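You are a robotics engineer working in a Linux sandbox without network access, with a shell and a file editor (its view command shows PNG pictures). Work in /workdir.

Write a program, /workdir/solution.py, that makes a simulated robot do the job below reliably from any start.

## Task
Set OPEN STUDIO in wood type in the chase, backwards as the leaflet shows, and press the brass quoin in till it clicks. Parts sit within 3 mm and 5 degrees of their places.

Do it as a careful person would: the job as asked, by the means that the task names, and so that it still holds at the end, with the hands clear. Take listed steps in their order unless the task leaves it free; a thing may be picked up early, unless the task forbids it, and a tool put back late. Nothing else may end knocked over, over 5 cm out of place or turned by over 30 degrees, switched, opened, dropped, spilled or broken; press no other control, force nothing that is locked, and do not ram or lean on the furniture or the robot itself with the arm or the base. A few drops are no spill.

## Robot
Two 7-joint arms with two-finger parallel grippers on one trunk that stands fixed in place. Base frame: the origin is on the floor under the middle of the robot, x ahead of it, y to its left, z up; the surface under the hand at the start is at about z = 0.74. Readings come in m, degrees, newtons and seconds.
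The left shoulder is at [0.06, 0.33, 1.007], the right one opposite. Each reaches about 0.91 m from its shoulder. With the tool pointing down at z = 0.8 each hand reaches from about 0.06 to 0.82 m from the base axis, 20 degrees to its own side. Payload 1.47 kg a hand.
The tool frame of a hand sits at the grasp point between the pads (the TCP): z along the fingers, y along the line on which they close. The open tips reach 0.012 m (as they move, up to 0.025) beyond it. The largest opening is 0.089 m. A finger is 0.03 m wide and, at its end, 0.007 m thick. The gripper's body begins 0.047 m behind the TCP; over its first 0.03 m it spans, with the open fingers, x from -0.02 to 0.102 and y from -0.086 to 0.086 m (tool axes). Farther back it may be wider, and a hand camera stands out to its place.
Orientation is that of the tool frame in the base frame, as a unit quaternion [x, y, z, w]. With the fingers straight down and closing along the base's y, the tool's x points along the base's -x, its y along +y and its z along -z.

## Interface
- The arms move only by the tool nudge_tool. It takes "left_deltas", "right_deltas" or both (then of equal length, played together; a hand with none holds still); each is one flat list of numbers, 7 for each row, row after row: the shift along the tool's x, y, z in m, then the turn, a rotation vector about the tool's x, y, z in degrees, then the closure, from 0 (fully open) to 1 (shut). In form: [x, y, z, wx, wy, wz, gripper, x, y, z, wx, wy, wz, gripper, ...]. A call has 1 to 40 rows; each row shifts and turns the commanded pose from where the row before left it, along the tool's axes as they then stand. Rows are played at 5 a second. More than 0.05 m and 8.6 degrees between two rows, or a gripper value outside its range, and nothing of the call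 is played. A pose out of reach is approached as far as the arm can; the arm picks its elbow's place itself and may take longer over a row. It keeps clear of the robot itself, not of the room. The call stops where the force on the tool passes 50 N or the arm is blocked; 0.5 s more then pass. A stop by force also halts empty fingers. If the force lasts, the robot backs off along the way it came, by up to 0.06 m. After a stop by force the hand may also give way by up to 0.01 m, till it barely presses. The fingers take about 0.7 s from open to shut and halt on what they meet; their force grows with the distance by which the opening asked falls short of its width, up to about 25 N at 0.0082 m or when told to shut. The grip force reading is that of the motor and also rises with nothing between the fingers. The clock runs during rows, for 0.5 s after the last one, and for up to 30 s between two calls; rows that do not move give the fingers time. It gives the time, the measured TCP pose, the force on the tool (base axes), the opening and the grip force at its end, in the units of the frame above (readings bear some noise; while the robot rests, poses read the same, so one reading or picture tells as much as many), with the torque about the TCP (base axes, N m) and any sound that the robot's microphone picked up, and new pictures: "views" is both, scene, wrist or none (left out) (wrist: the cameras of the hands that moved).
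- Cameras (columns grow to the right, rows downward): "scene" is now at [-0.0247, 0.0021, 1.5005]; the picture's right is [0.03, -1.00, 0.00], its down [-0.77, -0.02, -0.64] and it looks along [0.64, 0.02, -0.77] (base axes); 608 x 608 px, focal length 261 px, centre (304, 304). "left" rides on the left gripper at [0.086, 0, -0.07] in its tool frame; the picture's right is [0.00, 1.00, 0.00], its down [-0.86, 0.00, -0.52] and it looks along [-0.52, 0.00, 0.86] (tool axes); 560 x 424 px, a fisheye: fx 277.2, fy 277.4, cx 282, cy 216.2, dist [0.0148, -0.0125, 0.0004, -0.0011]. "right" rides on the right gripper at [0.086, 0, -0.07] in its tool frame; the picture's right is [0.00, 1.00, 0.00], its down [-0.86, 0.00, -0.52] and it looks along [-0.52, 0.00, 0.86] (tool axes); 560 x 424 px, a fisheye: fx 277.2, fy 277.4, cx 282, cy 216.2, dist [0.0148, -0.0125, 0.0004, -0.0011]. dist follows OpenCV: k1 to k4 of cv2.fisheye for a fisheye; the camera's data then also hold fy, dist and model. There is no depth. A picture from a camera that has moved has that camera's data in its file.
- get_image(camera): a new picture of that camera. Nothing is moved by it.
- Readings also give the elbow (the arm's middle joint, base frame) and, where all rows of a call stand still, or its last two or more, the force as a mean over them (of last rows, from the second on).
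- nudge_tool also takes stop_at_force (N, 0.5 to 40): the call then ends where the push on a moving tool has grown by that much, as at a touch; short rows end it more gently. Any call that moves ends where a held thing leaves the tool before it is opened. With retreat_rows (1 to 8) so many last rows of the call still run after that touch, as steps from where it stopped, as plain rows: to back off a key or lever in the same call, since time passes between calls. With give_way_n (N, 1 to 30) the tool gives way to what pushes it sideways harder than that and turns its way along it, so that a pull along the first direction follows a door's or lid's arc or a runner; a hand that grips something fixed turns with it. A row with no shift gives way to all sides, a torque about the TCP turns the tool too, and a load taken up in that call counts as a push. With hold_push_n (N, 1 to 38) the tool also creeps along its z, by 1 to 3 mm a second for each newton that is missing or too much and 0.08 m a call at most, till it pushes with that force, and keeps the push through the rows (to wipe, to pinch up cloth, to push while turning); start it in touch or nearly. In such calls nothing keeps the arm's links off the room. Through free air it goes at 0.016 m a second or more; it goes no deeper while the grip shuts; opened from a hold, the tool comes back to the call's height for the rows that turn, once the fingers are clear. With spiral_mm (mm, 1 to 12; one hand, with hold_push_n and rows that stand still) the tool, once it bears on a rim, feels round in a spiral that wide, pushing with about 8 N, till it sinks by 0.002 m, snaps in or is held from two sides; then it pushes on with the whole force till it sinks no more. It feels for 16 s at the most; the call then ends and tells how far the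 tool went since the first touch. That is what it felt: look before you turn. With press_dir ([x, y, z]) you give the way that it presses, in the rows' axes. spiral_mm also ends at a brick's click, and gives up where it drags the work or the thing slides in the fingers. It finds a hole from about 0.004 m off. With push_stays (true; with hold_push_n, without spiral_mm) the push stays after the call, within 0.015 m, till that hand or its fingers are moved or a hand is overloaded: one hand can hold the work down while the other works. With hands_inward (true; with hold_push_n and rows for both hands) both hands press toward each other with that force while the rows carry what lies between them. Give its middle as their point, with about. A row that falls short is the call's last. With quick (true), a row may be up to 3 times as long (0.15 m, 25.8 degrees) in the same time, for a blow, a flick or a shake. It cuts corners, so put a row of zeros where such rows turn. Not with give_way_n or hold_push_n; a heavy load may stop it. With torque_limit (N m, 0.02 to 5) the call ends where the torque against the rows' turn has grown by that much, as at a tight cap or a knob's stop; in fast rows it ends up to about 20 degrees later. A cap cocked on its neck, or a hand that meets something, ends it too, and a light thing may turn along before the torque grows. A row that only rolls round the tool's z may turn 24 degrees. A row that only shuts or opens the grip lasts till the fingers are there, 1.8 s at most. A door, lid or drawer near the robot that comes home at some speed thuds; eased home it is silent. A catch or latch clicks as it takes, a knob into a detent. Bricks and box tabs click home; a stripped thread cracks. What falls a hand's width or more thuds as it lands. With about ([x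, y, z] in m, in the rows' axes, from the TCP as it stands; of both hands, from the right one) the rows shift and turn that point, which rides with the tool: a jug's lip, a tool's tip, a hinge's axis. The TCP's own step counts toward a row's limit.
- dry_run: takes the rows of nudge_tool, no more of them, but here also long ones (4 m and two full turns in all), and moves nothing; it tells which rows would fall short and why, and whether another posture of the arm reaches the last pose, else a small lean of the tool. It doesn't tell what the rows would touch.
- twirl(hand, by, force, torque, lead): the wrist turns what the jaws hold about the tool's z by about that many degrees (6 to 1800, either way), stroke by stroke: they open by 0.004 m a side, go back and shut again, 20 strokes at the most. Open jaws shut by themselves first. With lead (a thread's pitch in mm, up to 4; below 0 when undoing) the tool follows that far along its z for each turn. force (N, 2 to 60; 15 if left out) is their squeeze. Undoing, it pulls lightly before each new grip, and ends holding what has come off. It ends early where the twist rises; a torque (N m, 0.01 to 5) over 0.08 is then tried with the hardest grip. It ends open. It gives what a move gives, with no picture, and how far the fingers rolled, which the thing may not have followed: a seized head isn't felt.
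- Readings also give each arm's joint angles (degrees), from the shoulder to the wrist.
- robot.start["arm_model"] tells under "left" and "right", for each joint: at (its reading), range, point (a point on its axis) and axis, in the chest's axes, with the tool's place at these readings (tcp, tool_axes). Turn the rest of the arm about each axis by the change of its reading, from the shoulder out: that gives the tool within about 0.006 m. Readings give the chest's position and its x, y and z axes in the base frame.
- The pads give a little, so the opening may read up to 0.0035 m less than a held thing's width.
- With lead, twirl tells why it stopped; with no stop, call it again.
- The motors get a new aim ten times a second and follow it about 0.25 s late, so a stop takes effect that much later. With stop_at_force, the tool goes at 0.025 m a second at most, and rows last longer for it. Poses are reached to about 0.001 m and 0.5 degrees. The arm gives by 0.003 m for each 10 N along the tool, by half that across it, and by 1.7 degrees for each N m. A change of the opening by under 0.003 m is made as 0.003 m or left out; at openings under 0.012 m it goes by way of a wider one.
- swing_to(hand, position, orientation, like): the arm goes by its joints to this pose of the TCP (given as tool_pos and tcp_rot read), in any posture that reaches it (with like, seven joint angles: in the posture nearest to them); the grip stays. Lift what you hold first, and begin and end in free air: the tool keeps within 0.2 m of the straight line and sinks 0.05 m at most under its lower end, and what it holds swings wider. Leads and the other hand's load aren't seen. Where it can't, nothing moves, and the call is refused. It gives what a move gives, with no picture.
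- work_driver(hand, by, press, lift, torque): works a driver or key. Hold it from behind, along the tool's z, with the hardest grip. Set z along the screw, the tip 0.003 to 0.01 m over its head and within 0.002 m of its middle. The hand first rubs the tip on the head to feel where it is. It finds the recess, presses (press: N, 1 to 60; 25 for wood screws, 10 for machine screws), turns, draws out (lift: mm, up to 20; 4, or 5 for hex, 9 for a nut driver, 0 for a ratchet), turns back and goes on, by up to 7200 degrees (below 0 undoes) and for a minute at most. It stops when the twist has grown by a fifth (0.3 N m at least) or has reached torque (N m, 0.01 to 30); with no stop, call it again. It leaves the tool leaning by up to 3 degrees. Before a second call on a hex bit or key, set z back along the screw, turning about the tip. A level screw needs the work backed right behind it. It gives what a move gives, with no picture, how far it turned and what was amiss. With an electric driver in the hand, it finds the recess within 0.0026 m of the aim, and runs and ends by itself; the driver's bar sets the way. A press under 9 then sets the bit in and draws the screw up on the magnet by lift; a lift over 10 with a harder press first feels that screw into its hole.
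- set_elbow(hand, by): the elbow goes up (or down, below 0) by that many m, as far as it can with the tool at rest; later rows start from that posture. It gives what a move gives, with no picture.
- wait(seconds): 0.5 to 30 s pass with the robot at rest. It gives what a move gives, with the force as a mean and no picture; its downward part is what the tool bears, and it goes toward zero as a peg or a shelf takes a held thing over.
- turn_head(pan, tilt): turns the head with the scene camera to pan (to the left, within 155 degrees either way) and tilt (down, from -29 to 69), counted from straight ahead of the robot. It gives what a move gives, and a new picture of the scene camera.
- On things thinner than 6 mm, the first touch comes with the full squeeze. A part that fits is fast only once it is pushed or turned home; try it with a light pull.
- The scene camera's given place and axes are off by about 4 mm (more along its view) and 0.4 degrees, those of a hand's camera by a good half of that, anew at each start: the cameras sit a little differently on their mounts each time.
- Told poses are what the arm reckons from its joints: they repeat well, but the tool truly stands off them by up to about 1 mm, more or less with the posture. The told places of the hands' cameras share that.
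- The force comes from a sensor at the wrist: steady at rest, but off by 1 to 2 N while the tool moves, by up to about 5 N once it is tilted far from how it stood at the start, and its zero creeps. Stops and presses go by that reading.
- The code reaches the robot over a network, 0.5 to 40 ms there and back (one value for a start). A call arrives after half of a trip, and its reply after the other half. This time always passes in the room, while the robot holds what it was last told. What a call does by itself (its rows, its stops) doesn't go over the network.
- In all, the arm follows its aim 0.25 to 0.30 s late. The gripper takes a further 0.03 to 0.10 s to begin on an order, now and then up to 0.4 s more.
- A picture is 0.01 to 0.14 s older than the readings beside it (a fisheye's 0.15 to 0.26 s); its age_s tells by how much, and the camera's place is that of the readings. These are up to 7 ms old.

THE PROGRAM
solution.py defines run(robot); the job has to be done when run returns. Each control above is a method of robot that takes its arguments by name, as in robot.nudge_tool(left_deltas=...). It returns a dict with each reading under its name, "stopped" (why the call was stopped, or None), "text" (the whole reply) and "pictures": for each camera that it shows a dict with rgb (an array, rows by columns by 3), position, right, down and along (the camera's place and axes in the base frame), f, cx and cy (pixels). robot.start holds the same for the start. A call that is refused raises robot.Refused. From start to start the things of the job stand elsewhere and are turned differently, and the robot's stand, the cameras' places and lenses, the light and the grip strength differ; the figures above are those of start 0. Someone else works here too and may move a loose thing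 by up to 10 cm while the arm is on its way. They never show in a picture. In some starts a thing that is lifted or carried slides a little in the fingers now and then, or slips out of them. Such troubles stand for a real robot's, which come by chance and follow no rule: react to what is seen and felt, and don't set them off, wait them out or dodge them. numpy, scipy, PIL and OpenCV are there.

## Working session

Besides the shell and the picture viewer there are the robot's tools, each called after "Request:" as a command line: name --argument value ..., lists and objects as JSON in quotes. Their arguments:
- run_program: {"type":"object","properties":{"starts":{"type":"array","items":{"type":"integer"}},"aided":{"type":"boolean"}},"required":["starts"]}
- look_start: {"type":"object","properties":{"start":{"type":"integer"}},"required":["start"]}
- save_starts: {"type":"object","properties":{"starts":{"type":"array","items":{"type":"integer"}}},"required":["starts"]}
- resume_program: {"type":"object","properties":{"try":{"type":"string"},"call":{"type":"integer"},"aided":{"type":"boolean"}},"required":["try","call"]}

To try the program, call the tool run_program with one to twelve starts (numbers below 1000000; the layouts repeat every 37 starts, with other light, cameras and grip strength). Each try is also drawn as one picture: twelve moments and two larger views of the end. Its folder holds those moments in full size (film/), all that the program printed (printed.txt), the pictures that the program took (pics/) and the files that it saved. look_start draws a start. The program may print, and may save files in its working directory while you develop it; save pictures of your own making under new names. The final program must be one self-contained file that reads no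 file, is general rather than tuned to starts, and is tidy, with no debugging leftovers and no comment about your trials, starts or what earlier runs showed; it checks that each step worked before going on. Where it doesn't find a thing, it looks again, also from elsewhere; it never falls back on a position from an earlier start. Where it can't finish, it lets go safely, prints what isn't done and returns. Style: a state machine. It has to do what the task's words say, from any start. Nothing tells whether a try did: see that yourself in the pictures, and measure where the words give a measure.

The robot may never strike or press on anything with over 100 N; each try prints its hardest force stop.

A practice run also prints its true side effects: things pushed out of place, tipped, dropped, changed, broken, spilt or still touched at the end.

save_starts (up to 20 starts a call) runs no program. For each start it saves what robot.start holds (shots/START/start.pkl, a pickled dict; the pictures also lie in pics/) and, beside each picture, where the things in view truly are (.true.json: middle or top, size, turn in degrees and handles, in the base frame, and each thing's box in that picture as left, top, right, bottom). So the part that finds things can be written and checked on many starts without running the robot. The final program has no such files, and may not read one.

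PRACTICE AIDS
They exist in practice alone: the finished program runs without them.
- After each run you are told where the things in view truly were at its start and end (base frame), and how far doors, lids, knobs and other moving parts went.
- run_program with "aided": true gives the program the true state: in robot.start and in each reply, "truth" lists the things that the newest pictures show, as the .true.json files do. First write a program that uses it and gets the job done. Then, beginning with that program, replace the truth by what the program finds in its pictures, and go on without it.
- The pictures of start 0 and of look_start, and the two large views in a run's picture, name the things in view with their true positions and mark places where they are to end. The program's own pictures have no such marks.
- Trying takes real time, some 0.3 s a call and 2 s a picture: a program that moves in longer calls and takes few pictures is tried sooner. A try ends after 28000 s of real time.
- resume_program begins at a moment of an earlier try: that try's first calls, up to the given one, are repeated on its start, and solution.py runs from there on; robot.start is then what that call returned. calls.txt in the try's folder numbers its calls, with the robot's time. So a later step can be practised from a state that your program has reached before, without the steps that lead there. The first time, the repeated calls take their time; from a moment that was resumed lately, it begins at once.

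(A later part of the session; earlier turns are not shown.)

```bash
cd /workdir; cat src/f_arm.py src/g_plan.py
```

```text
# ---------------------------------------------------------------- the arms

FINGERS_DOWN = np.diag([-1.0, 1.0, -1.0])
LONGEST_STRETCH = 0.634
CAMERA_MOUNT = Pose((0.0856, 0, -0.069), turn((0, 1, 0), -31.15) @ turn(UP, 90))


def tool_axes(yaw, lean=0.0, roll=0.0):
    """Tool axes; yaw is where its camera looks, and lean tips the fingers that way."""
    return Rotation.from_euler('ZYX', [yaw, -lean, roll], degrees=True).as_matrix() @ FINGERS_DOWN


def tool_angles(R):
    return Rotation.from_matrix(R @ FINGERS_DOWN).as_euler('ZYX', degrees=True) * (1, -1, 1)


def hand_boxes(inner, outer):
    """Middles and half sizes (tool frame) of boxes round the hand, as its fingers go between two openings."""
    tip, y = tip_reach(inner), outer / 2
    spans = [((-0.017, -y - 0.03, -0.047), (0.017, y + 0.03, tip - PAD_LENGTH)),
             ((-0.025, -0.091, -0.077), (0.107, 0.091, -0.042)),
             ((-0.048, -0.080, -0.150), (0.120, 0.080, -0.077)),
             ((-0.055, -0.055, -0.300), (0.055, 0.055, -0.150))]
    for s in (-1, 1):
        spans += [((-FINGER_WIDTH / 2, s * inner / 2, tip - PAD_LENGTH), (FINGER_WIDTH / 2, s * (y + FINGER_TIP), tip)),
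                  ((-0.008, s * inner / 2, tip - PAD_LENGTH), (0.008, s * (y + FINGER_BACK), tip - 7 * MM))]
    low, high = np.array(spans).transpose(1, 0, 2)
    return (low + high) / 2, np.abs(high - low) / 2


def clearance(places, axes, hand, boxes):
    """For many poses of the tool, at least how far the hand's boxes stay from the given ones."""
    middles, halves = hand
    least = np.full(len(places), np.inf)
    for pose, half in boxes:
        relative = axes.transpose(0, 2, 1) @ pose.R
        apart = np.einsum('ni,nij->nj', pose.p - places, axes)[:, None] - middles
        by_hand = np.abs(apart) - halves - (np.abs(relative) @ half)[:, None]
        by_box = np.abs(apart @ relative) - half - halves @ np.abs(relative)
        least = np.minimum(least, np.maximum(by_hand, by_box).max(2).min(1))
    return least


def lowest(places, axes, hand):
    """The height of the hand's lowest point."""
    middles, halves = hand
    return places[..., 2] + (axes[..., 2, :] @ middles.T - np.abs(axes[..., 2, :]) @ halves.T).min(-1)


def stacked(poses):
    return np.array([pose.p for pose in poses]), np.array([pose.R for pose in poses])


def line(start, end, step):
    """Poses from start (left out) to end, no more than a step or 4 degrees apart."""
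    spin = Rotation.from_matrix(end.R @ start.R.T).as_rotvec()
    count = int(max(np.linalg.norm(end.p - start.p) / step, np.degrees(np.linalg.norm(spin)) / 4)) + 1
    return [Pose(start.p + t * (end.p - start.p), Rotation.from_rotvec(t * spin).as_matrix() @ start.R)
            for t in np.arange(1, count + 1) / count]


class Arm:
    """One arm: its readings, what it can reach, and its moves."""

    def __init__(self, robot, name):
        self.robot, self.name = robot, name
        self.side = 1 if name == 'left' else -1
        self.shoulder = np.array(robot.start['chest position']) + (0.06, 0.33 * self.side, 0)
        place = self.shoulder + (0.30, 0.12 * self.side, 0.043)
        self.rest = Pose(place, tool_axes(self.bearing(place) + 60 * self.side))
        self.mount = CAMERA_MOUNT
        self.closure = 0.0
        self.clicks = 0
        self.read(robot.start)

    def read(self, reply):
        self.reply = reply
        self.pose = Pose(reply[self.name + '_tool_pos'], Rotation.from_quat(reply[self.name + '_tcp_rot']).as_matrix())
        self.gap = reply[self.name + '_finger_gap']
        self.swivel, self.roll = reply[self.name + '_joint angles'][2::4]
        self.clicks += len(re.findall(r'heard:.*(?:snap|click)', reply.get('text', '')))

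    def bearing(self, place):
        return np.degrees(np.arctan2(place[1] - self.shoulder[1], place[0] - self.shoulder[0]))

    def stretch(self, places, axes):
        """The distance from shoulder to wrist, and the angle that the last joint has left to its stop."""
        back = np.einsum('...i,...ij->...j', self.shoulder - places, axes) + (0, 0, 0.247)
        across = np.hypot(back[..., 0], back[..., 1])
        return np.hypot(back[..., 2], across - 0.076), np.degrees(np.arccos(back[..., 0] / across))

    def strain(self, places, axes):
        """A cost for holding the tool at poses; infinite beyond reach."""
        stretch, spare = self.stretch(places, axes)
        cost = 25 * np.maximum(stretch - 0.59, 0) + 10 * np.maximum(0.26 - stretch, 0) + 0.03 * np.maximum(35 - spare, 0)
        return np.where((stretch < LONGEST_STRETCH) & (stretch > 0.17) & (spare > 14), cost, np.inf)

    def angles_at(self, pose):
        """The tool's angles, with the yaw counted as the last joint has to turn for it."""
        angles, bearing = tool_angles(pose.R), self.bearing(pose.p)
        if pose is self.pose:
            angles[0] += 360 * round((bearing + self.side * (self.roll + 180) - angles[0]) / 360)
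        else:
            angles[0] = bearing + self.side * (self.side * (angles[0] - bearing) % 360)
        return angles

    def route(self, start, end, hand, floor, wall, corners=(), step=0.04):
        """Poses from start to end that keep the hand above a floor and off a box.

        They pass the corners if these are in reach, and the hand turns nearer in if it must.
        """
        first, last = self.angles_at(start), self.angles_at(end)
        room = min(0.02, clearance(*stacked([start, end]), hand, [wall]).min() - 0.002)
        routes = []
        for via, pull in itertools.product((corners, ()), (0, 0.04, 0.08, 0.13, 0.2)):
            inward = [p - pull * unit((p - self.shoulder) * (1, 0.4, 0)) for p in (start.p, end.p)]
            turning = np.array([inward[0], *via, inward[1]])
            gone = np.cumsum([0, *np.linalg.norm(np.diff(turning, axis=0), axis=1) + 1e-6])
            stops = [(start.p, first), *zip(turning, first + np.outer(gone / gone[-1], last - first)), (end.p, last)]
            poses = []
            for (p, a), (q, b) in zip(stops, stops[1:]):
                count = int(np.ceil(max(np.linalg.norm(q - p) / step, np.abs(b - a).sum() / 8) - 1e-6))
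                poses += [Pose(p + t * (q - p), tool_axes(*(a + t * (b - a)))) for t in np.arange(1, count + 1) / count]
            poses = [pose.shifted(UP * max(0, floor - lowest(pose.p, pose.R, hand))) for pose in poses[:-1]] + [end]
            places, axes = stacked(poses)
            fault = (max(room - clearance(places, axes, hand, [wall]).min(), 0)
                     + max(self.stretch(places, axes)[0].max() - LONGEST_STRETCH - 0.002, 0))
            if fault == 0:
                return poses
            routes.append((fault, poses))
        return min(routes, key=lambda route: route[0])[1]

    def rows(self, poses, split=True):
        """The rows that take the tool from where it is through the poses."""
        rows, here = [], self.pose
        for pose in poses:
            far = np.linalg.norm(pose.p - here.p) > 0.049 or np.trace(here.R.T @ pose.R) < 2.979
            for there in line(here, pose, 0.04) if far and split else [pose]:
                spin = Rotation.from_matrix(here.R.T @ there.R).as_rotvec(degrees=True)
                rows.append([float(v) for v in (*here.to_local(there.p), *spin, self.closure)])
                here = there
        return rows

    def can_follow(self, poses):
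        """Whether the robot reckons that the arm can go through the poses."""
        every = -(-len(poses) // 38)
        rows = self.rows(poses[every - 1:-1:every] + poses[-1:], split=False)
        try:
            return 'fall short' not in self.robot.dry_run(**{self.name + '_deltas': sum(rows, [])})['text']
        except self.robot.Refused:
            return True

    def follow(self, poses, opening=None, look=False, **options):
        """Go through the poses. Tells whether the move ran to its end."""
        if opening is not None:
            self.closure = float(np.clip(1 - opening / FULL_GAP, 0, 1))
        if look:
            before = poses[-2] if len(poses) > 1 else self.pose
            poses = poses[:-1] + [Pose(0.25 * before.p + 0.75 * poses[-1].p, poses[-1].R)] + poses[-1:] * 3
        rows = self.rows(poses)
        while rows:
            now, rows = rows[:40], rows[40:]
            self.read(self.robot.nudge_tool(**{self.name + '_deltas': sum(now, [])},
                                            views='wrist' if look and not rows else 'none', **options))
            if self.reply['stopped']:
                return False
        return True

    def set_fingers(self, opening):
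        self.closure = float(np.clip(1 - opening / FULL_GAP, 0, 1))
        self.read(self.robot.nudge_tool(**{self.name + '_deltas': [0.0] * 6 + [self.closure]}, views='none'))

    def feel(self, shift, force):
        """Shift the tool, slowly at the end, till it meets something."""
        end = self.pose.shifted(shift)
        near = end.shifted(-unit(shift) * min(8 * MM, np.linalg.norm(shift)))
        if self.follow(line(self.pose, near, 1.2 * MM) + line(near, end, 0.6 * MM), stop_at_force=force):
            # The arm still aims at the end and would spring there once it's free: take that back.
            lag = (end.p - self.pose.p) @ unit(shift)
            if lag > 0.8 * MM:
                self.follow([self.pose.shifted(-lag * unit(shift))])

    def swing_to_rest(self):
        """Go to the resting place with the elbow up, whatever the posture was."""
        try:
            self.read(self.robot.swing_to(hand=self.name, position=self.rest.p.tolist(),
                                          orientation=Rotation.from_matrix(self.rest.R).as_quat().tolist(),
                                          like=[-self.side * float(self.bearing(self.rest.p)), -30, 0, 130, 0, 70, -120]))
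        except self.robot.Refused:
            self.follow([self.rest])

    def shot(self):
        """The picture that came with the last move, or a new one, and the tool's pose for it."""
        if self.name not in self.reply.get('pictures', {}) or self.reply['stopped']:
            self.follow([self.pose], look=True)
        return self.reply['pictures'][self.name], self.pose


# ---------------------------------------------------------------- planning

@functools.lru_cache(None)
def grips(kind, closing):
    """Ways to hold a part across one of its axes: the tool's places and axes in the part's frame, and a cost."""
    shape = SHAPES[kind]
    across, other, high = np.eye(3)[[(0, 1, 2), (1, 0, 2), (2, 0, 1)][closing], ]
    side, top, foot = shape.half @ other, shape.half @ high - shape.relief * high[2], -shape.half @ high
    offsets = np.arange(-7, 8) * 8 * MM if kind == 'stick' else np.arange(-9, 10) * 2 * MM
    angle, offset, height = (v.ravel() for v in np.meshgrid(
        np.arange(-180, 180, 7.5), offsets, np.arange(top - 1 * MM, foot, -1.5 * MM)))
    down = turn(across, angle) @ -high
    edge = np.cross(across, down)
    tips = np.outer(offset, other) + np.outer(height, high)
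    x, z = (v.ravel() * MM for v in np.meshgrid(np.arange(-14, 15, 2), np.arange(0.25, 14, 0.5)))
    aside, up = ((tips @ way)[:, None] + np.outer(edge @ way, x) - np.outer(down @ way, z) for way in (other, high))
    touching = (np.abs(aside) < side) & (up > foot) & (up < top)
    bite = touching.sum(1) / (min(FINGER_WIDTH, 2 * side) / MM)
    lopsided = np.abs((aside * touching).sum(1)) / np.maximum(touching.sum(1), 1) / MM
    cost = (0.35 * np.maximum(9 - bite, 0) + 4 * np.maximum(4.5 - bite, 0) + 0.04 * np.abs(bite - 12.5)
            + 0.02 * lopsided + 0.01 * np.abs(offset) / MM + 0.05 * np.maximum(np.abs(offset) / MM - 30, 0))
    keep = bite > 3.4
    places = (tips - tip_reach(2 * shape.half[closing]) * down)[keep]
    axes = np.stack([edge, np.broadcast_to(across, edge.shape), down], -1)[keep]
    return np.vstack([places] * 2), np.vstack([axes, axes * (-1, -1, 1)]), np.tile(cost[keep], 2)


def setting_grips(kind):
    """The grips by which a part can go into the chase."""
    places, axes, cost = grips(kind, 1)
    upright = lean_of(axes) < 40
    return places[upright], axes[upright], cost[upright]


def carried(pose, places, axes):
    """Tool poses in the world, from poses in a part's frame."""
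    return pose.to_world(places), pose.R @ axes


def lean_of(axes):
    return np.degrees(np.arccos(np.clip(-axes[..., 2, 2], -1, 1)))


class Plan:
    """One pick: the arm, its grip in the part's frame, the fingers' opening, and the part's goal.

    The goal is the part's slot if final, else a place from which it's taken
    anew. The stance is how the part is turned as the fingers close on it.
    """

    def __init__(self, cost, arm, part, grip, opening, goal, final, stance=Pose((0, 0, 0))):
        self.cost, self.arm, self.part, self.grip, self.opening = cost, arm, part, grip, opening
        self.goal, self.final, self.stance = goal, final, stance
        self.width = 2 * np.abs(grip.R[:, 1]) @ part.shape.half

    @property
    def pick(self):
        return self.part.pose @ self.stance @ self.grip

    @property
    def hover(self):
        return self.pick @ Pose((0, 0, -0.06))

    @property
    def manner(self):
        """What sets this plan apart from others for the same part."""
        return self.arm.name, self.final, tuple(np.round(self.pick.R[:2, 1]))


class Planner:
    """Chooses arm and grip so that the hand reaches and touches nothing but the part."""

    RELEASE = 5 * MM

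    def __init__(self, bench, arms):
        self.bench, self.arms = bench, arms

    def obstacles(self, near, but=None, in_forme=None):
        bench = self.bench
        leaflet, half = bench.leaflet_box()
        boxes = [part.box for part in bench.loose if part is not but] + bench.chase_boxes()
        boxes += [part.box for part in bench.in_forme] if in_forme is None else in_forme
        boxes = [box for box in boxes if box_distance(near, box) < 0.22]
        return boxes + [bench.board_box(), (leaflet, half + 5 * MM),
                        (Pose((0, 0, bench.table_z - 1)), np.array([5, 5, 1]))]

    def reach_cost(self, arm, places, axes, rise=0.045):
        return np.maximum(arm.strain(places, axes), arm.strain(places + rise * UP, axes)) + 0.03 * lean_of(axes)

    def pick_costs(self, arm, part, width, places, axes, cost):
        """Add what it costs to take a part by these grips. Gives the costs and the fingers' openings."""
        places, axes = carried(part.pose, places, axes)
        hover = places - 0.06 * axes[:, :, 2]
        cost = np.where(lean_of(axes) < 62, cost + np.maximum(self.reach_cost(arm, places, axes),
                                                              arm.strain(hover, axes)), np.inf)
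        fit_for = np.flatnonzero(np.isfinite(cost))
        boxes = self.obstacles(part.pose.p, but=part)
        extra, opening = np.full(len(cost), np.inf), np.zeros(len(cost))
        for spare, penalty in ((14 * MM, 0), (7 * MM, 0.8)):
            room = clearance(places[fit_for], axes[fit_for], hand_boxes(width, width + spare), boxes)
            price = np.where(room > 1 * MM, penalty + 0.6 * np.maximum(3.5 - room / MM, 0), np.inf)
            better = fit_for[price < extra[fit_for]]
            extra[better], opening[better] = price[price < extra[fit_for]], width + spare
            fit_for = fit_for[price > 0.8]
        return cost + extra, opening

    # ---- straight into the slot

    def drops(self, slot, target, places, axes, spare, margin):
        """For each grip, the least height above the floor at which the part can be let go in its slot."""
        bench, width = self.bench, 2 * SHAPES[slot.kind].half[1]
        hand = hand_boxes(width, width + self.RELEASE)
        packed = [(bench.chase @ Pose(other.place), other.part.shape.half) for other in bench.slots if other.part]
        boxes = [(pose, half + (margin, min(margin, 0), 0)) for pose, half in self.obstacles(target.p, in_forme=packed)
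                 if box_distance(target.p, (pose, half)) < 0.14]
        places, axes = carried(target, places, axes)
        drop, waiting = np.full(len(places), np.inf), np.arange(len(places))
        for height in np.arange(max(slot.drop - 2 * MM, 0.8 * MM), slot.drop + spare, 0.6 * MM):
            room = np.min([clearance(places[waiting] + bench.chase.R @ way + height * UP, axes[waiting], hand, boxes)
                           for way in (0 * UP, -sum(slot.early + slot.late) * BACK_OFF)], 0)
            drop[waiting[room > 1.4 * MM]] = height
            waiting = waiting[room <= 1.4 * MM]
        return drop

    def targets(self, slot):
        """The pose in which a slot's part is let go; two if it looks the same either way round."""
        return [self.bench.chase @ Pose(slot.place - slot.short * AHEAD, turn(UP, yaw))
                for yaw in ((0, 180) if slot.kind in SAME_BOTH_WAYS else (0,))]

    def set_costs(self, arm, slot, target, places, axes, cost):
        """Add what it costs to set a part by these grips."""
        cost = cost + self.reach_cost(arm, *carried(target, places, axes), rise=0.035)
        chosen = np.flatnonzero(cost < min(cost.min() + 6, 99))
        drop = np.full(len(cost), np.inf)
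        drop[chosen] = self.drops(slot, target, places[chosen], axes[chosen], 3 * MM, 1 * MM)
        return cost + 0.3 * (drop - slot.drop) / MM

    def direct(self, part, slot):
        """Plans that take a part straight to its slot."""
        places, axes, cost = setting_grips(part.kind)
        plans = []
        for arm in self.arms if part.pose.tilt < 50 else ():
            pick, opening = self.pick_costs(arm, part, 2 * part.shape.half[1], places, axes, cost)
            for target in self.targets(slot):
                total = self.set_costs(arm, slot, target, places, axes, pick)
                for flip in (-1, 1):
                    k = np.where(axes[:, 1, 1] * flip > 0, total, np.inf).argmin()
                    if np.isfinite(total[k]) and axes[k, 1, 1] * flip > 0:
                        plans.append(Plan(total[k], arm, part, Pose(places[k], axes[k]), opening[k], target, True))
        return plans

    # ---- by way of a free spot

    def free_spots(self, part, slot):
        """Spots with room for a part, a cost for each, and the yaws in which it may lie there.

        A stick on its side can't be stood up in the fingers: it's laid over
        the board's near edge, from where it rolls a quarter turn onto the table.
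        """
        bench, radius = self.bench, np.linalg.norm(part.shape.half[:2])
        on_edge = part.kind == 'stick' and part.pose.tilt > 45
        depths = [-BOARD_SIZE[1] / 2 - 2.5 * MM] if on_edge else np.arange(-0.33, 0.1, 0.03)
        spots = bench.board.to_world(np.stack(np.meshgrid(np.arange(-0.36, 0.37, 0.03), depths, [0]), -1).reshape(-1, 3))
        if on_edge:
            room = np.minimum(bench.off_chase(spots), BOARD_SIZE[0] / 2 + 0.03 - np.abs(bench.board.to_local(spots)[:, 0]))
        else:
            spots[:, 2] = bench.ground_under(spots)
            room = np.minimum(np.abs(bench.off_board(spots)) + 0.02, bench.off_chase(spots))
        room -= radius
        for other in bench.loose:
            if other is not part:
                room = np.minimum(room, box_distance(spots, other.box) - min(radius, 0.03))
        keep = [k for k in np.flatnonzero(room > 0.03) if bench.is_bare(spots[k], radius + 0.02)]
        spots, room = spots[keep], room[keep]
        costs = []
        for arm in self.arms:
            setting = self.set_costs(arm, slot, self.targets(slot)[0], *setting_grips(slot.kind)).min()
            stretch = arm.stretch(spots + 0.07 * UP, FINGERS_DOWN)[0]
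            costs.append(min(setting, 20) + 30 * np.maximum(stretch - 0.55, 0) + 20 * np.maximum(0.3 - stretch, 0))
        yaws = bench.board.yaw + np.arange(0, 360, 180 if on_edge else 20)
        return spots, np.min(costs, 0) + 25 * np.maximum(0.06 - room, 0), yaws

    def rests(self, arm, part, grip, posture, free_spots):
        """The best pose in which to lay a held part down, with its axes as in posture but for a yaw: (cost, pose)."""
        spots, spot_costs, yaws = free_spots
        width = 2 * np.abs(grip.R[:, 1]) @ part.shape.half
        turned = turn(UP, yaws) @ posture
        height = np.abs(posture[2]) @ part.shape.half + 0.7 * MM
        which, way = (v.ravel() for v in np.meshgrid(np.arange(len(spots)), np.arange(len(turned))))
        places, axes = spots[which] + height * UP + turned[way] @ grip.p, turned[way] @ grip.R
        now = part.pose.R @ grip.R
        cost = (spot_costs[which] + self.reach_cost(arm, places, axes) + 2 * np.linalg.norm(places - part.pose.p, axis=1)
                + 0.1 * (3 - np.einsum('nij,ij->n', axes, now)))
        others = [other.box for other in self.bench.loose if other is not part]
        cost[clearance(spots[which] + height * UP, turned[way], (np.zeros((1, 3)), part.shape.half[None]), others) < 0.025] = np.inf
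        for k in np.argsort(cost)[:60]:
            if np.isfinite(cost[k]) and clearance(places[[k]], axes[[k]], hand_boxes(width, width + 0.014),
                                                  self.obstacles(places[k], but=part))[0] > 2 * MM:
                return cost[k], Pose(spots[which[k]] + height * UP, turned[way[k]])
        return np.inf, None

    @staticmethod
    def postures(part, closing):
        """Axes with which a part that is held across one of them may be laid down, and a cost for what it then needs."""
        up = part.pose.R[2]
        if abs(up[closing]) > 0.72 or part.shape.half[closing] > FULL_GAP / 2:
            return []
        if closing == 2:
            return [(max(FACES_UP[1:5], key=lambda R: R[2] @ up), 12)]
        rolls = [(roll, 0.05 * abs(roll)) for roll in (0, 10, -10, 20, -20)]
        if part.kind != 'stick' and up[2] < 0.7:
            rolls += [(side * roll, (3 if up[2] < -0.7 else 9) + 0.05 * (roll - 90) + 2 * (closing == 0))
                      for side in (-1, 1) for roll in (90, 100, 110)]
        if up[2] < -0.7:
            rolls.append((180, 12))
        return [(turn(np.eye(3)[closing], roll), cost) for roll, cost in rolls]

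    @staticmethod
    def stances(part):
        """A stick can be taken with the hand tipped a little to either side of it, at a cost."""
        for roll in (0, 12, -12, 24, -24) if part.kind == 'stick' else (0,):
            R = turn(RIGHT, roll)
            up = part.pose.R[2]
            yield Pose(up * ((np.abs(up @ R) - np.abs(up)) @ part.shape.half), R), 0.15 * abs(roll)

    def by_stages(self, part, slot):
        """Plans that lay a part down where it's easier to take, and face up if it can be done."""
        spots = self.free_spots(part, slot)
        plans = []
        for closing, arm, (stance, stance_cost) in itertools.product(range(3), self.arms, self.stances(part)):
            postures = self.postures(part, closing)
            if not postures or not len(spots[0]):
                continue
            places, axes, cost = grips(part.kind, closing)
            width = 2 * part.shape.half[closing]
            pick, opening = self.pick_costs(arm, part, width, *carried(stance, places, axes), cost + stance_cost)
            options = []
            for n, (R, posture_cost) in enumerate(postures):
                laid = carried(Pose(UP * (np.abs(R[2]) @ part.shape.half), R), places, axes)
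                fine = (lowest(*laid, hand_boxes(width, width + 0.014)) > 2.5 * MM) & (lean_of(laid[1]) < 62)
                total = np.where(fine, pick + posture_cost, np.inf)
                for flip in (-1, 1):
                    ranked = np.where(axes[:, closing, 1] * flip > 0, total + 0.03 * lean_of(laid[1]), np.inf)
                    k = ranked.argmin()
                    options.append((ranked[k], total[k], k, n))
            for rank, total, k, n in sorted(options)[:4]:
                if np.isfinite(rank):
                    grip = Pose(places[k], axes[k])
                    extra, rest = self.rests(arm, part, grip, postures[n][0], spots)
                    if rest is not None:
                        plans.append(Plan(total + extra + 5, arm, part, grip, opening[k], rest, False, stance))
        return plans

    def plans(self, parts, slot, good_enough):
        """Plans for filling a slot with one of the parts: by stages too, unless a direct one is good enough."""
        plans = [plan for part in parts for plan in self.direct(part, slot)]
        if min((plan.cost for plan in plans), default=np.inf) > good_enough:
            plans += [plan for part in parts for plan in self.by_stages(part, slot)]
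        return plans
```

```bash
cd /workdir; sed -n 1,330p src/h_main.py
```

```text
# ------------------------------------------------------- the state machine

TOUCH = 2.5         # N; the chase slides at about twice that
OVER_WALL = CHASE_WALL + 1.5 * MM


class Compositor:
    """Each state is a method that does one step and returns the next state."""

    def __init__(self, robot):
        self.robot = robot
        self.arms = [Arm(robot, 'left'), Arm(robot, 'right')]
        self.bench = self.planner = None
        self.busy = None            # the arm that is over the bench
        self.plan = None
        self.held = None            # the held part's pose in the tool's frame
        self.latest = None          # the slot that was filled last
        self.spot = None            # where to look for a part that has gone astray
        self.empty_spots = []       # where a close look didn't bear a part out
        self.surveys = 0
        self.tries = collections.Counter()
        self.trouble = None

    def run(self):
        state = self.find_chase
        while state:
            dbg_state(self, state)
            try:
                state = state()
            except self.robot.Refused as refusal:
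                dbg('refused', str(refusal), show=True)
                state = self.after_refusal(state, refusal)
        print(f'Not done: {self.trouble}.' if self.trouble else 'The forme is set and the quoin has clicked.')

    def after_refusal(self, state, refusal):
        if state == self.withdraw:
            self.trouble = self.trouble or f'the hand could not be taken away ({refusal})'
            return None
        if not self.surveys or self.too_often('refusal', 3):
            return self.stop(f'the robot refused a move ({refusal})')
        return self.set_aside if self.held else self.choose

    @property
    def locked(self):
        return any(arm.clicks for arm in self.arms)

    @property
    def slot(self):
        """The first empty slot."""
        return next((slot for slot in self.bench.slots if slot.part is None), None)

    def too_often(self, what, limit):
        """Count a try at something for the present slot."""
        self.tries[self.slot, what] += 1
        return self.tries[self.slot, what] > limit

    def stop(self, trouble):
        self.trouble = trouble
        return self.withdraw

    # ---- moving about

    def hand_of(self, arm):
        """The boxes of a hand, with what it holds."""
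        middles, halves = hand_boxes(arm.gap, arm.gap)
        if self.held is None:
            return middles, halves
        return np.vstack([middles, self.held.p]), np.vstack([halves, np.abs(self.held.R) @ self.plan.part.shape.half])

    def way(self, arm, start, end, loaded=False):
        """The poses between two, high enough over the bench; slower, and round the forme, with a part in hand."""
        bench, hand = self.bench, self.hand_of(arm)
        if loaded:
            return arm.route(start, end, hand, bench.chase.p[2] + 0.038, bench.leaflet_box(),
                             bench.way_round(start.p, end.p), step=0.022)
        return arm.route(start, end, hand, bench.chase.p[2] + 0.05, bench.leaflet_box())

    def travel(self, arm, end, opening=None, look=False):
        """Take a hand to a pose above the bench, with the other one out of the way."""
        self.make_way(arm)
        self.busy = arm
        return arm.follow(self.way(arm, arm.pose, end), opening, look)

    def make_way(self, arm=None):
        """Take the hand that is over the bench to its resting place, unless it's the given one."""
        if self.busy not in (None, arm):
            arm, self.busy = self.busy, None
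            if not arm.follow(self.way(arm, arm.pose, arm.rest), FULL_GAP) or abs(arm.swivel) > 25:
                arm.swing_to_rest()

    def photo(self, arm, gap=None):
        picture = HandPicture(*arm.shot(), gap or arm.gap, arm.mount)
        self.bench.read_colours(picture)
        return picture

    def back_out(self, arm, look=False, aside=0.0):
        """Draw the fingers out along their length, then aside to bring the camera over the place."""
        poses = [arm.pose @ Pose((0, 0, -d)) for d in (0.003, 0.009, 0.018, 0.034, 0.058)]
        if aside:
            poses += line(poses[-1], poses[-1].shifted(0.015 * UP - aside * unit(arm.pose.R[:, 0] * (1, 1, 0))), 0.03)
        arm.follow(poses, look=look)

    def fingers_over(self, point):
        """Bring shut fingers over a point in the chase, square with it. Gives their pose with the tips at the point."""
        options = []
        for arm, flip, tip in itertools.product(self.arms, (0, 180), range(0, 35, 5)):
            R = turn(turn(UP, arm.bearing(point)) @ -AHEAD, tip) @ tool_axes(self.bench.chase.yaw + flip)
            pose = Pose(point, R) @ Pose((0, 0, -tip_reach(0)))
            cost = self.planner.reach_cost(arm, pose.p, R) + 0.08 * tip + (arm is not self.busy) - 0.2 * np.sum(R * arm.pose.R)
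            options.append((cost, arm, pose))
        _, arm, pose = min(options, key=lambda option: option[0])
        self.travel(arm, pose.shifted(0.04 * UP), 0)
        arm.set_fingers(0)
        return pose

    def view_of(self, arm, spot, distance, side_on, slope):
        """A pose from which a hand's camera looks down at a spot, or None if there is none."""
        bearing = arm.bearing(spot)
        yaw = arm.side * side_on + (0 if -arm.side * bearing > 25 else bearing + 25 * arm.side)
        for tip in range(0, 55, 5):
            tipped = turn(turn(UP, bearing) @ -AHEAD, tip)
            R = tipped @ tool_axes(yaw)
            pose = Pose(spot - distance * tipped @ tool_axes(yaw, slope)[:, 2] - R @ arm.mount.p, R)
            pose = pose.shifted(UP * max(0, self.bench.chase.p[2] + 0.05 - lowest(pose.p, R, self.hand_of(arm))))
            if (np.isfinite(arm.strain(pose.p, R)) and arm.stretch(pose.p, R)[0] < 0.62
                    and clearance(*stacked([pose]), self.hand_of(arm), [self.bench.leaflet_box()])[0] > 0.03):
                return pose
        return None

    def shots(self, arm, views):
        """Take a picture from each view that there is."""
        shots = []
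        for pose in filter(None, views):
            self.travel(arm, pose, FULL_GAP, look=True)
            shots.append(arm.shot())
        return shots

    # ---- states: finding things

    def find_chase(self):
        for arm in self.arms:
            arm.swing_to_rest()
        for pan, tilt in ((0, 52), (20, 45), (-20, 45), (0, 65)):
            scene = [Picture(self.robot.turn_head(pan=pan, tilt=tilt)['pictures']['scene'])]
            match, chase = find_slab(scene, CHASE_OUTER, 0.762)
            if match > 0.6:
                board = find_slab(scene, BOARD_SIZE[:2], 0.752)[1]
                self.bench = Bench(chase.shifted(-0.006 * UP), board)
                self.planner = Planner(self.bench, self.arms)
                return self.survey
        return self.stop('the chase was not found')

    def survey(self):
        """Both hands photograph the bench, each time from other places."""
        bench, again = self.bench, self.surveys % 3
        self.surveys += 1
        depths = ((-0.125, 0.035), (-0.2, 0.09), (-0.26, -0.06))[again]
        widths = ((0.40, 0.24, 0.08), (0.48, 0.32, 0.16, 0), (0.44, 0.26, 0.08))[again]
        spots = [(x, depths[0]) for x in widths] + [(x, depths[1]) for x in widths[::-1]]
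        pictures = []
        for arm in sorted(self.arms, key=lambda arm: arm is not self.busy):
            shots = self.shots(arm, [self.view_of(arm, bench.board.to_world((-arm.side * x, y, 0)), 0.25,
                                                  (0, 130, 65)[again], 18) for x, y in spots])
            if self.surveys == 1:
                mount, support = find_mount(shots, arm.mount)
                arm.mount = mount if support > 0.4 else arm.mount
                dbg('mount', mount.p * 1000, support)
            pictures += [HandPicture(data, pose, FULL_GAP, arm.mount) for data, pose in shots]
        if not bench.measure_fixed_things(pictures):
            return self.stop('the chase or its board could not be measured') if self.too_often('chase', 2) else self.survey
        bench.loose = []
        bench.discover(pictures, fallen=self.surveys > 1)
        dbg('chase', bench.chase.p, 'found', ' '.join(part.kind + ('/%.0f' % part.pose.tilt if part.pose.tilt > 1 else '') for part in bench.loose), show=True)
        return self.choose

    def look_around(self):
        """Look at a spot from all sides, for a part that has gone astray there."""
        bench = self.bench
        spot = np.append(self.spot[:2], bench.board.p[2])
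        arm = min(self.arms, key=lambda arm: np.linalg.norm(spot - arm.shoulder) + 0.15 * (arm is not self.busy))
        shots = self.shots(arm, [self.view_of(arm, spot, 0.2, side_on, 32) for side_on in (15, 105, 195, 285)])
        pictures = [HandPicture(data, pose, FULL_GAP, arm.mount) for data, pose in shots]
        for picture in pictures:
            bench.read_colours(picture)
        if bench.off_chase(spot) < 0.04:
            if not bench.follow_chase(pictures) and not self.too_often('chase', 2):
                return self.survey
            for slot in bench.review_forme(pictures):
                slot.part = None
        bench.loose = [part for part in bench.loose if np.linalg.norm((part.pose.p - spot)[:2]) > 0.03]
        bench.forget_missing(pictures)
        bench.discover(pictures, within=0.3, fallen=True)
        dbg('around', len(pictures), ' '.join(part.kind + ('/%.0f' % part.pose.tilt if part.pose.tilt > 1 else '') for part in bench.loose), show=True)
        return self.choose

    def choose(self):
        """Decide on the next step."""
        slot, bench = self.slot, self.bench
        if bench.lost_chase:
            return self.survey
        if slot is None:
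            return self.proof if self.locked else self.press
        if self.too_often('plan', 20):
            return self.stop(f'the {slot.kind} could not be set')
        later = [other for other in bench.slots[bench.slots.index(slot):] if other.part]
        short, skew = (3 * MM, 4) if later or slot.kind == 'quoin' else (25 * MM, 10)
        for part in bench.loose:
            if bench.stands_at(slot, part, short, skew) and not self.too_often('take over', 1):
                bench.loose.remove(part)
                part.pose = bench.laid_flat(part.shape, part.pose, part.pose.p + UP)
                slot.part, self.latest = part, slot
                dbg('take over', slot.kind, show=True)
                if later or slot.kind == 'quoin':
                    return self.choose
                self.fingers_over(part.pose.p + 0.01 * UP)
                return self.push
        if self.locked or any(other.kind == 'stick' for other in later):
            return self.stop(f'the {slot.kind} is not right and is shut in') if self.too_often('survey', 1) else self.survey
        for other in later:
            bench.loose.append(other.part)
            other.part = None
        return self.plan_pick

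    def plan_pick(self):
        """Plan how to take the next part; first what lies in the chase and doesn't belong there."""
        slot, bench, planner = self.slot, self.bench, self.planner
        if self.busy and abs(self.busy.swivel) > 65:
            self.make_way()
        parts = [part for part in bench.loose if part.kind == slot.kind]
        if not parts and slot.kind in LETTER_WIDTHS:
            parts = [part for part in bench.loose if part.unreadable]
        if not parts:
            return self.stop(f'the {slot.kind} was not found') if self.too_often('survey', 3) else self.survey
        strays = [part for part in bench.loose if bench.off_chase(part.pose.p) < 0.01]
        parts = [part for part in parts if part in strays] or parts
        in_the_way = [part for part in strays if part not in parts]
        near = [part for part in bench.loose if part not in parts
                and min(box_distance(part.pose.p, other.box) for other in parts) < 0.06]
        self.plan = (self.best_plan([plan for part in in_the_way for plan in planner.by_stages(part, slot)])
                     or self.best_plan(planner.plans(parts, slot, 5 - self.tries[slot, 'plan'] // 4 * 5))
                     or self.best_plan([plan for part in near for plan in planner.by_stages(part, slot)]))
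        if self.plan is None and self.busy:
            self.make_way()
            return self.choose
        if self.plan is None:
            return self.stop(f'no way to take the {slot.kind}') if self.too_often('survey', 3) else self.survey
        dbg('plan', self.plan.part.kind, self.plan.arm.name, self.plan.cost, self.plan.part.pose.p, 'tool', tool_angles(self.plan.pick.R),
            'tip', self.plan.grip.to_world((0, 0, tip_reach(self.plan.width))) * 1000, '' if self.plan.final else 'rest', show=True)
        return self.approach

    def best_plan(self, plans):
        """The cheapest plan that the arm can follow. What has failed costs more, and so does one more stage."""
        def price(plan):
            return (plan.cost + 0.3 * (plan.arm is not self.busy) + 2 * self.tries[self.slot, plan.manner]
                    + 2 * self.tries[self.slot, 'stage'] * (not plan.final)
                    + 6 * sum(np.linalg.norm(spot - plan.part.pose.p) < 0.02 for spot in self.empty_spots))
        return next((plan for plan in sorted(plans, key=price)[:12] if self.in_reach(plan)), None)

    def in_reach(self, plan):
        arm, down = plan.arm, plan.goal @ plan.grip
        lifted, above = plan.pick.shifted(0.04 * UP), down.shifted(0.03 * UP)
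        self.make_way(arm)
        ok = arm.can_follow(self.way(arm, arm.pose, plan.hover) + [plan.pick] + self.way(arm, lifted, above, True) + [down])
        if not ok:
            dbg('not in reach', arm.name, tool_angles(plan.pick.R), tool_angles(down.R), show=True)
        return ok

    # ---- states: taking a part

    def approach(self):
        """Hover over the part and look at it again; it may have been moved."""
        plan, bench = self.plan, self.bench
        if not self.travel(plan.arm, plan.hover, plan.opening, look=True):
            dbg('stopped', plan.arm.reply['stopped'], show=True)
            return self.failed()
        picture = self.photo(plan.arm)
        before = plan.part
        part = bench.look_closer(before, picture)
        bench.forget_missing([picture])
        bench.discover([picture], within=0.26)
        if part is None:
            dbg('not there', show=True)
            self.spot = before.pose.p
            self.empty_spots.append(self.spot)
            return self.look_around
        if part.kind in SAME_BOTH_WAYS and part.pose.R[:, 1] @ before.pose.R[:, 1] < 0:
            part.pose = part.pose @ Pose((0, 0, 0), turn(UP, 180))
        plan.part = part
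        moved = before.pose.inverse() @ part.pose
        dbg('seen', part.kind, moved.p * 1000, moved.yaw, part.pose.tilt, part.colour, part.edges)
        room = clearance(*stacked([plan.pick]), hand_boxes(plan.width, plan.opening),
                         self.planner.obstacles(part.pose.p, but=part))[0]
        if part.kind != before.kind or np.linalg.norm(moved.p) > 0.008 or np.trace(moved.R) < 2.97 or room < 0.3 * MM:
            return self.choose
        return self.grip

    def failed(self):
        """Note that the plan didn't work, so that another gets its turn."""
        self.tries[self.slot, self.plan.manner] += 1
        return self.choose

    def grip(self):
        plan, arm = self.plan, self.plan.arm
        above = plan.pick @ Pose((0, 0, -0.025))
        arm.follow(line(arm.pose, above, 0.005) + line(above, plan.pick, 0.004) + [plan.pick], stop_at_force=5)
        dbg('at pick', plan.pick.to_local(arm.pose.p) * 1000, arm.reply['stopped'] or '')
        if np.linalg.norm(arm.pose.p - plan.pick.p) > 2.5 * MM:
            dbg('met something', plan.pick.to_local(arm.pose.p) * 1000, show=True)
            self.back_out(arm)
            return self.failed()
        arm.set_fingers(0)
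        dbg('gap', (arm.gap - plan.width) * 1000, arm.reply[arm.name + '_contact_force'])
        if not self.holding(arm):
            dbg('missed', arm.gap * 1000, show=True)
            arm.set_fingers(max(plan.opening, arm.gap + 0.006))
            self.back_out(arm)
            return self.failed()
        self.held = arm.pose.inverse() @ plan.part.pose @ plan.stance
        self.held.p[1] = 0
        self.spot = plan.part.pose.p
        self.bench.loose.remove(plan.part)
        if not arm.follow([arm.pose.shifted(d * UP) for d in (0.003, 0.012, 0.025, 0.04)]) or not self.holding(arm):
            return self.recover
        return self.carry if plan.final else self.lay_down

    def holding(self, arm):
        return -5 * MM < arm.gap - self.plan.width < (4 if self.plan.final else 7) * MM
```

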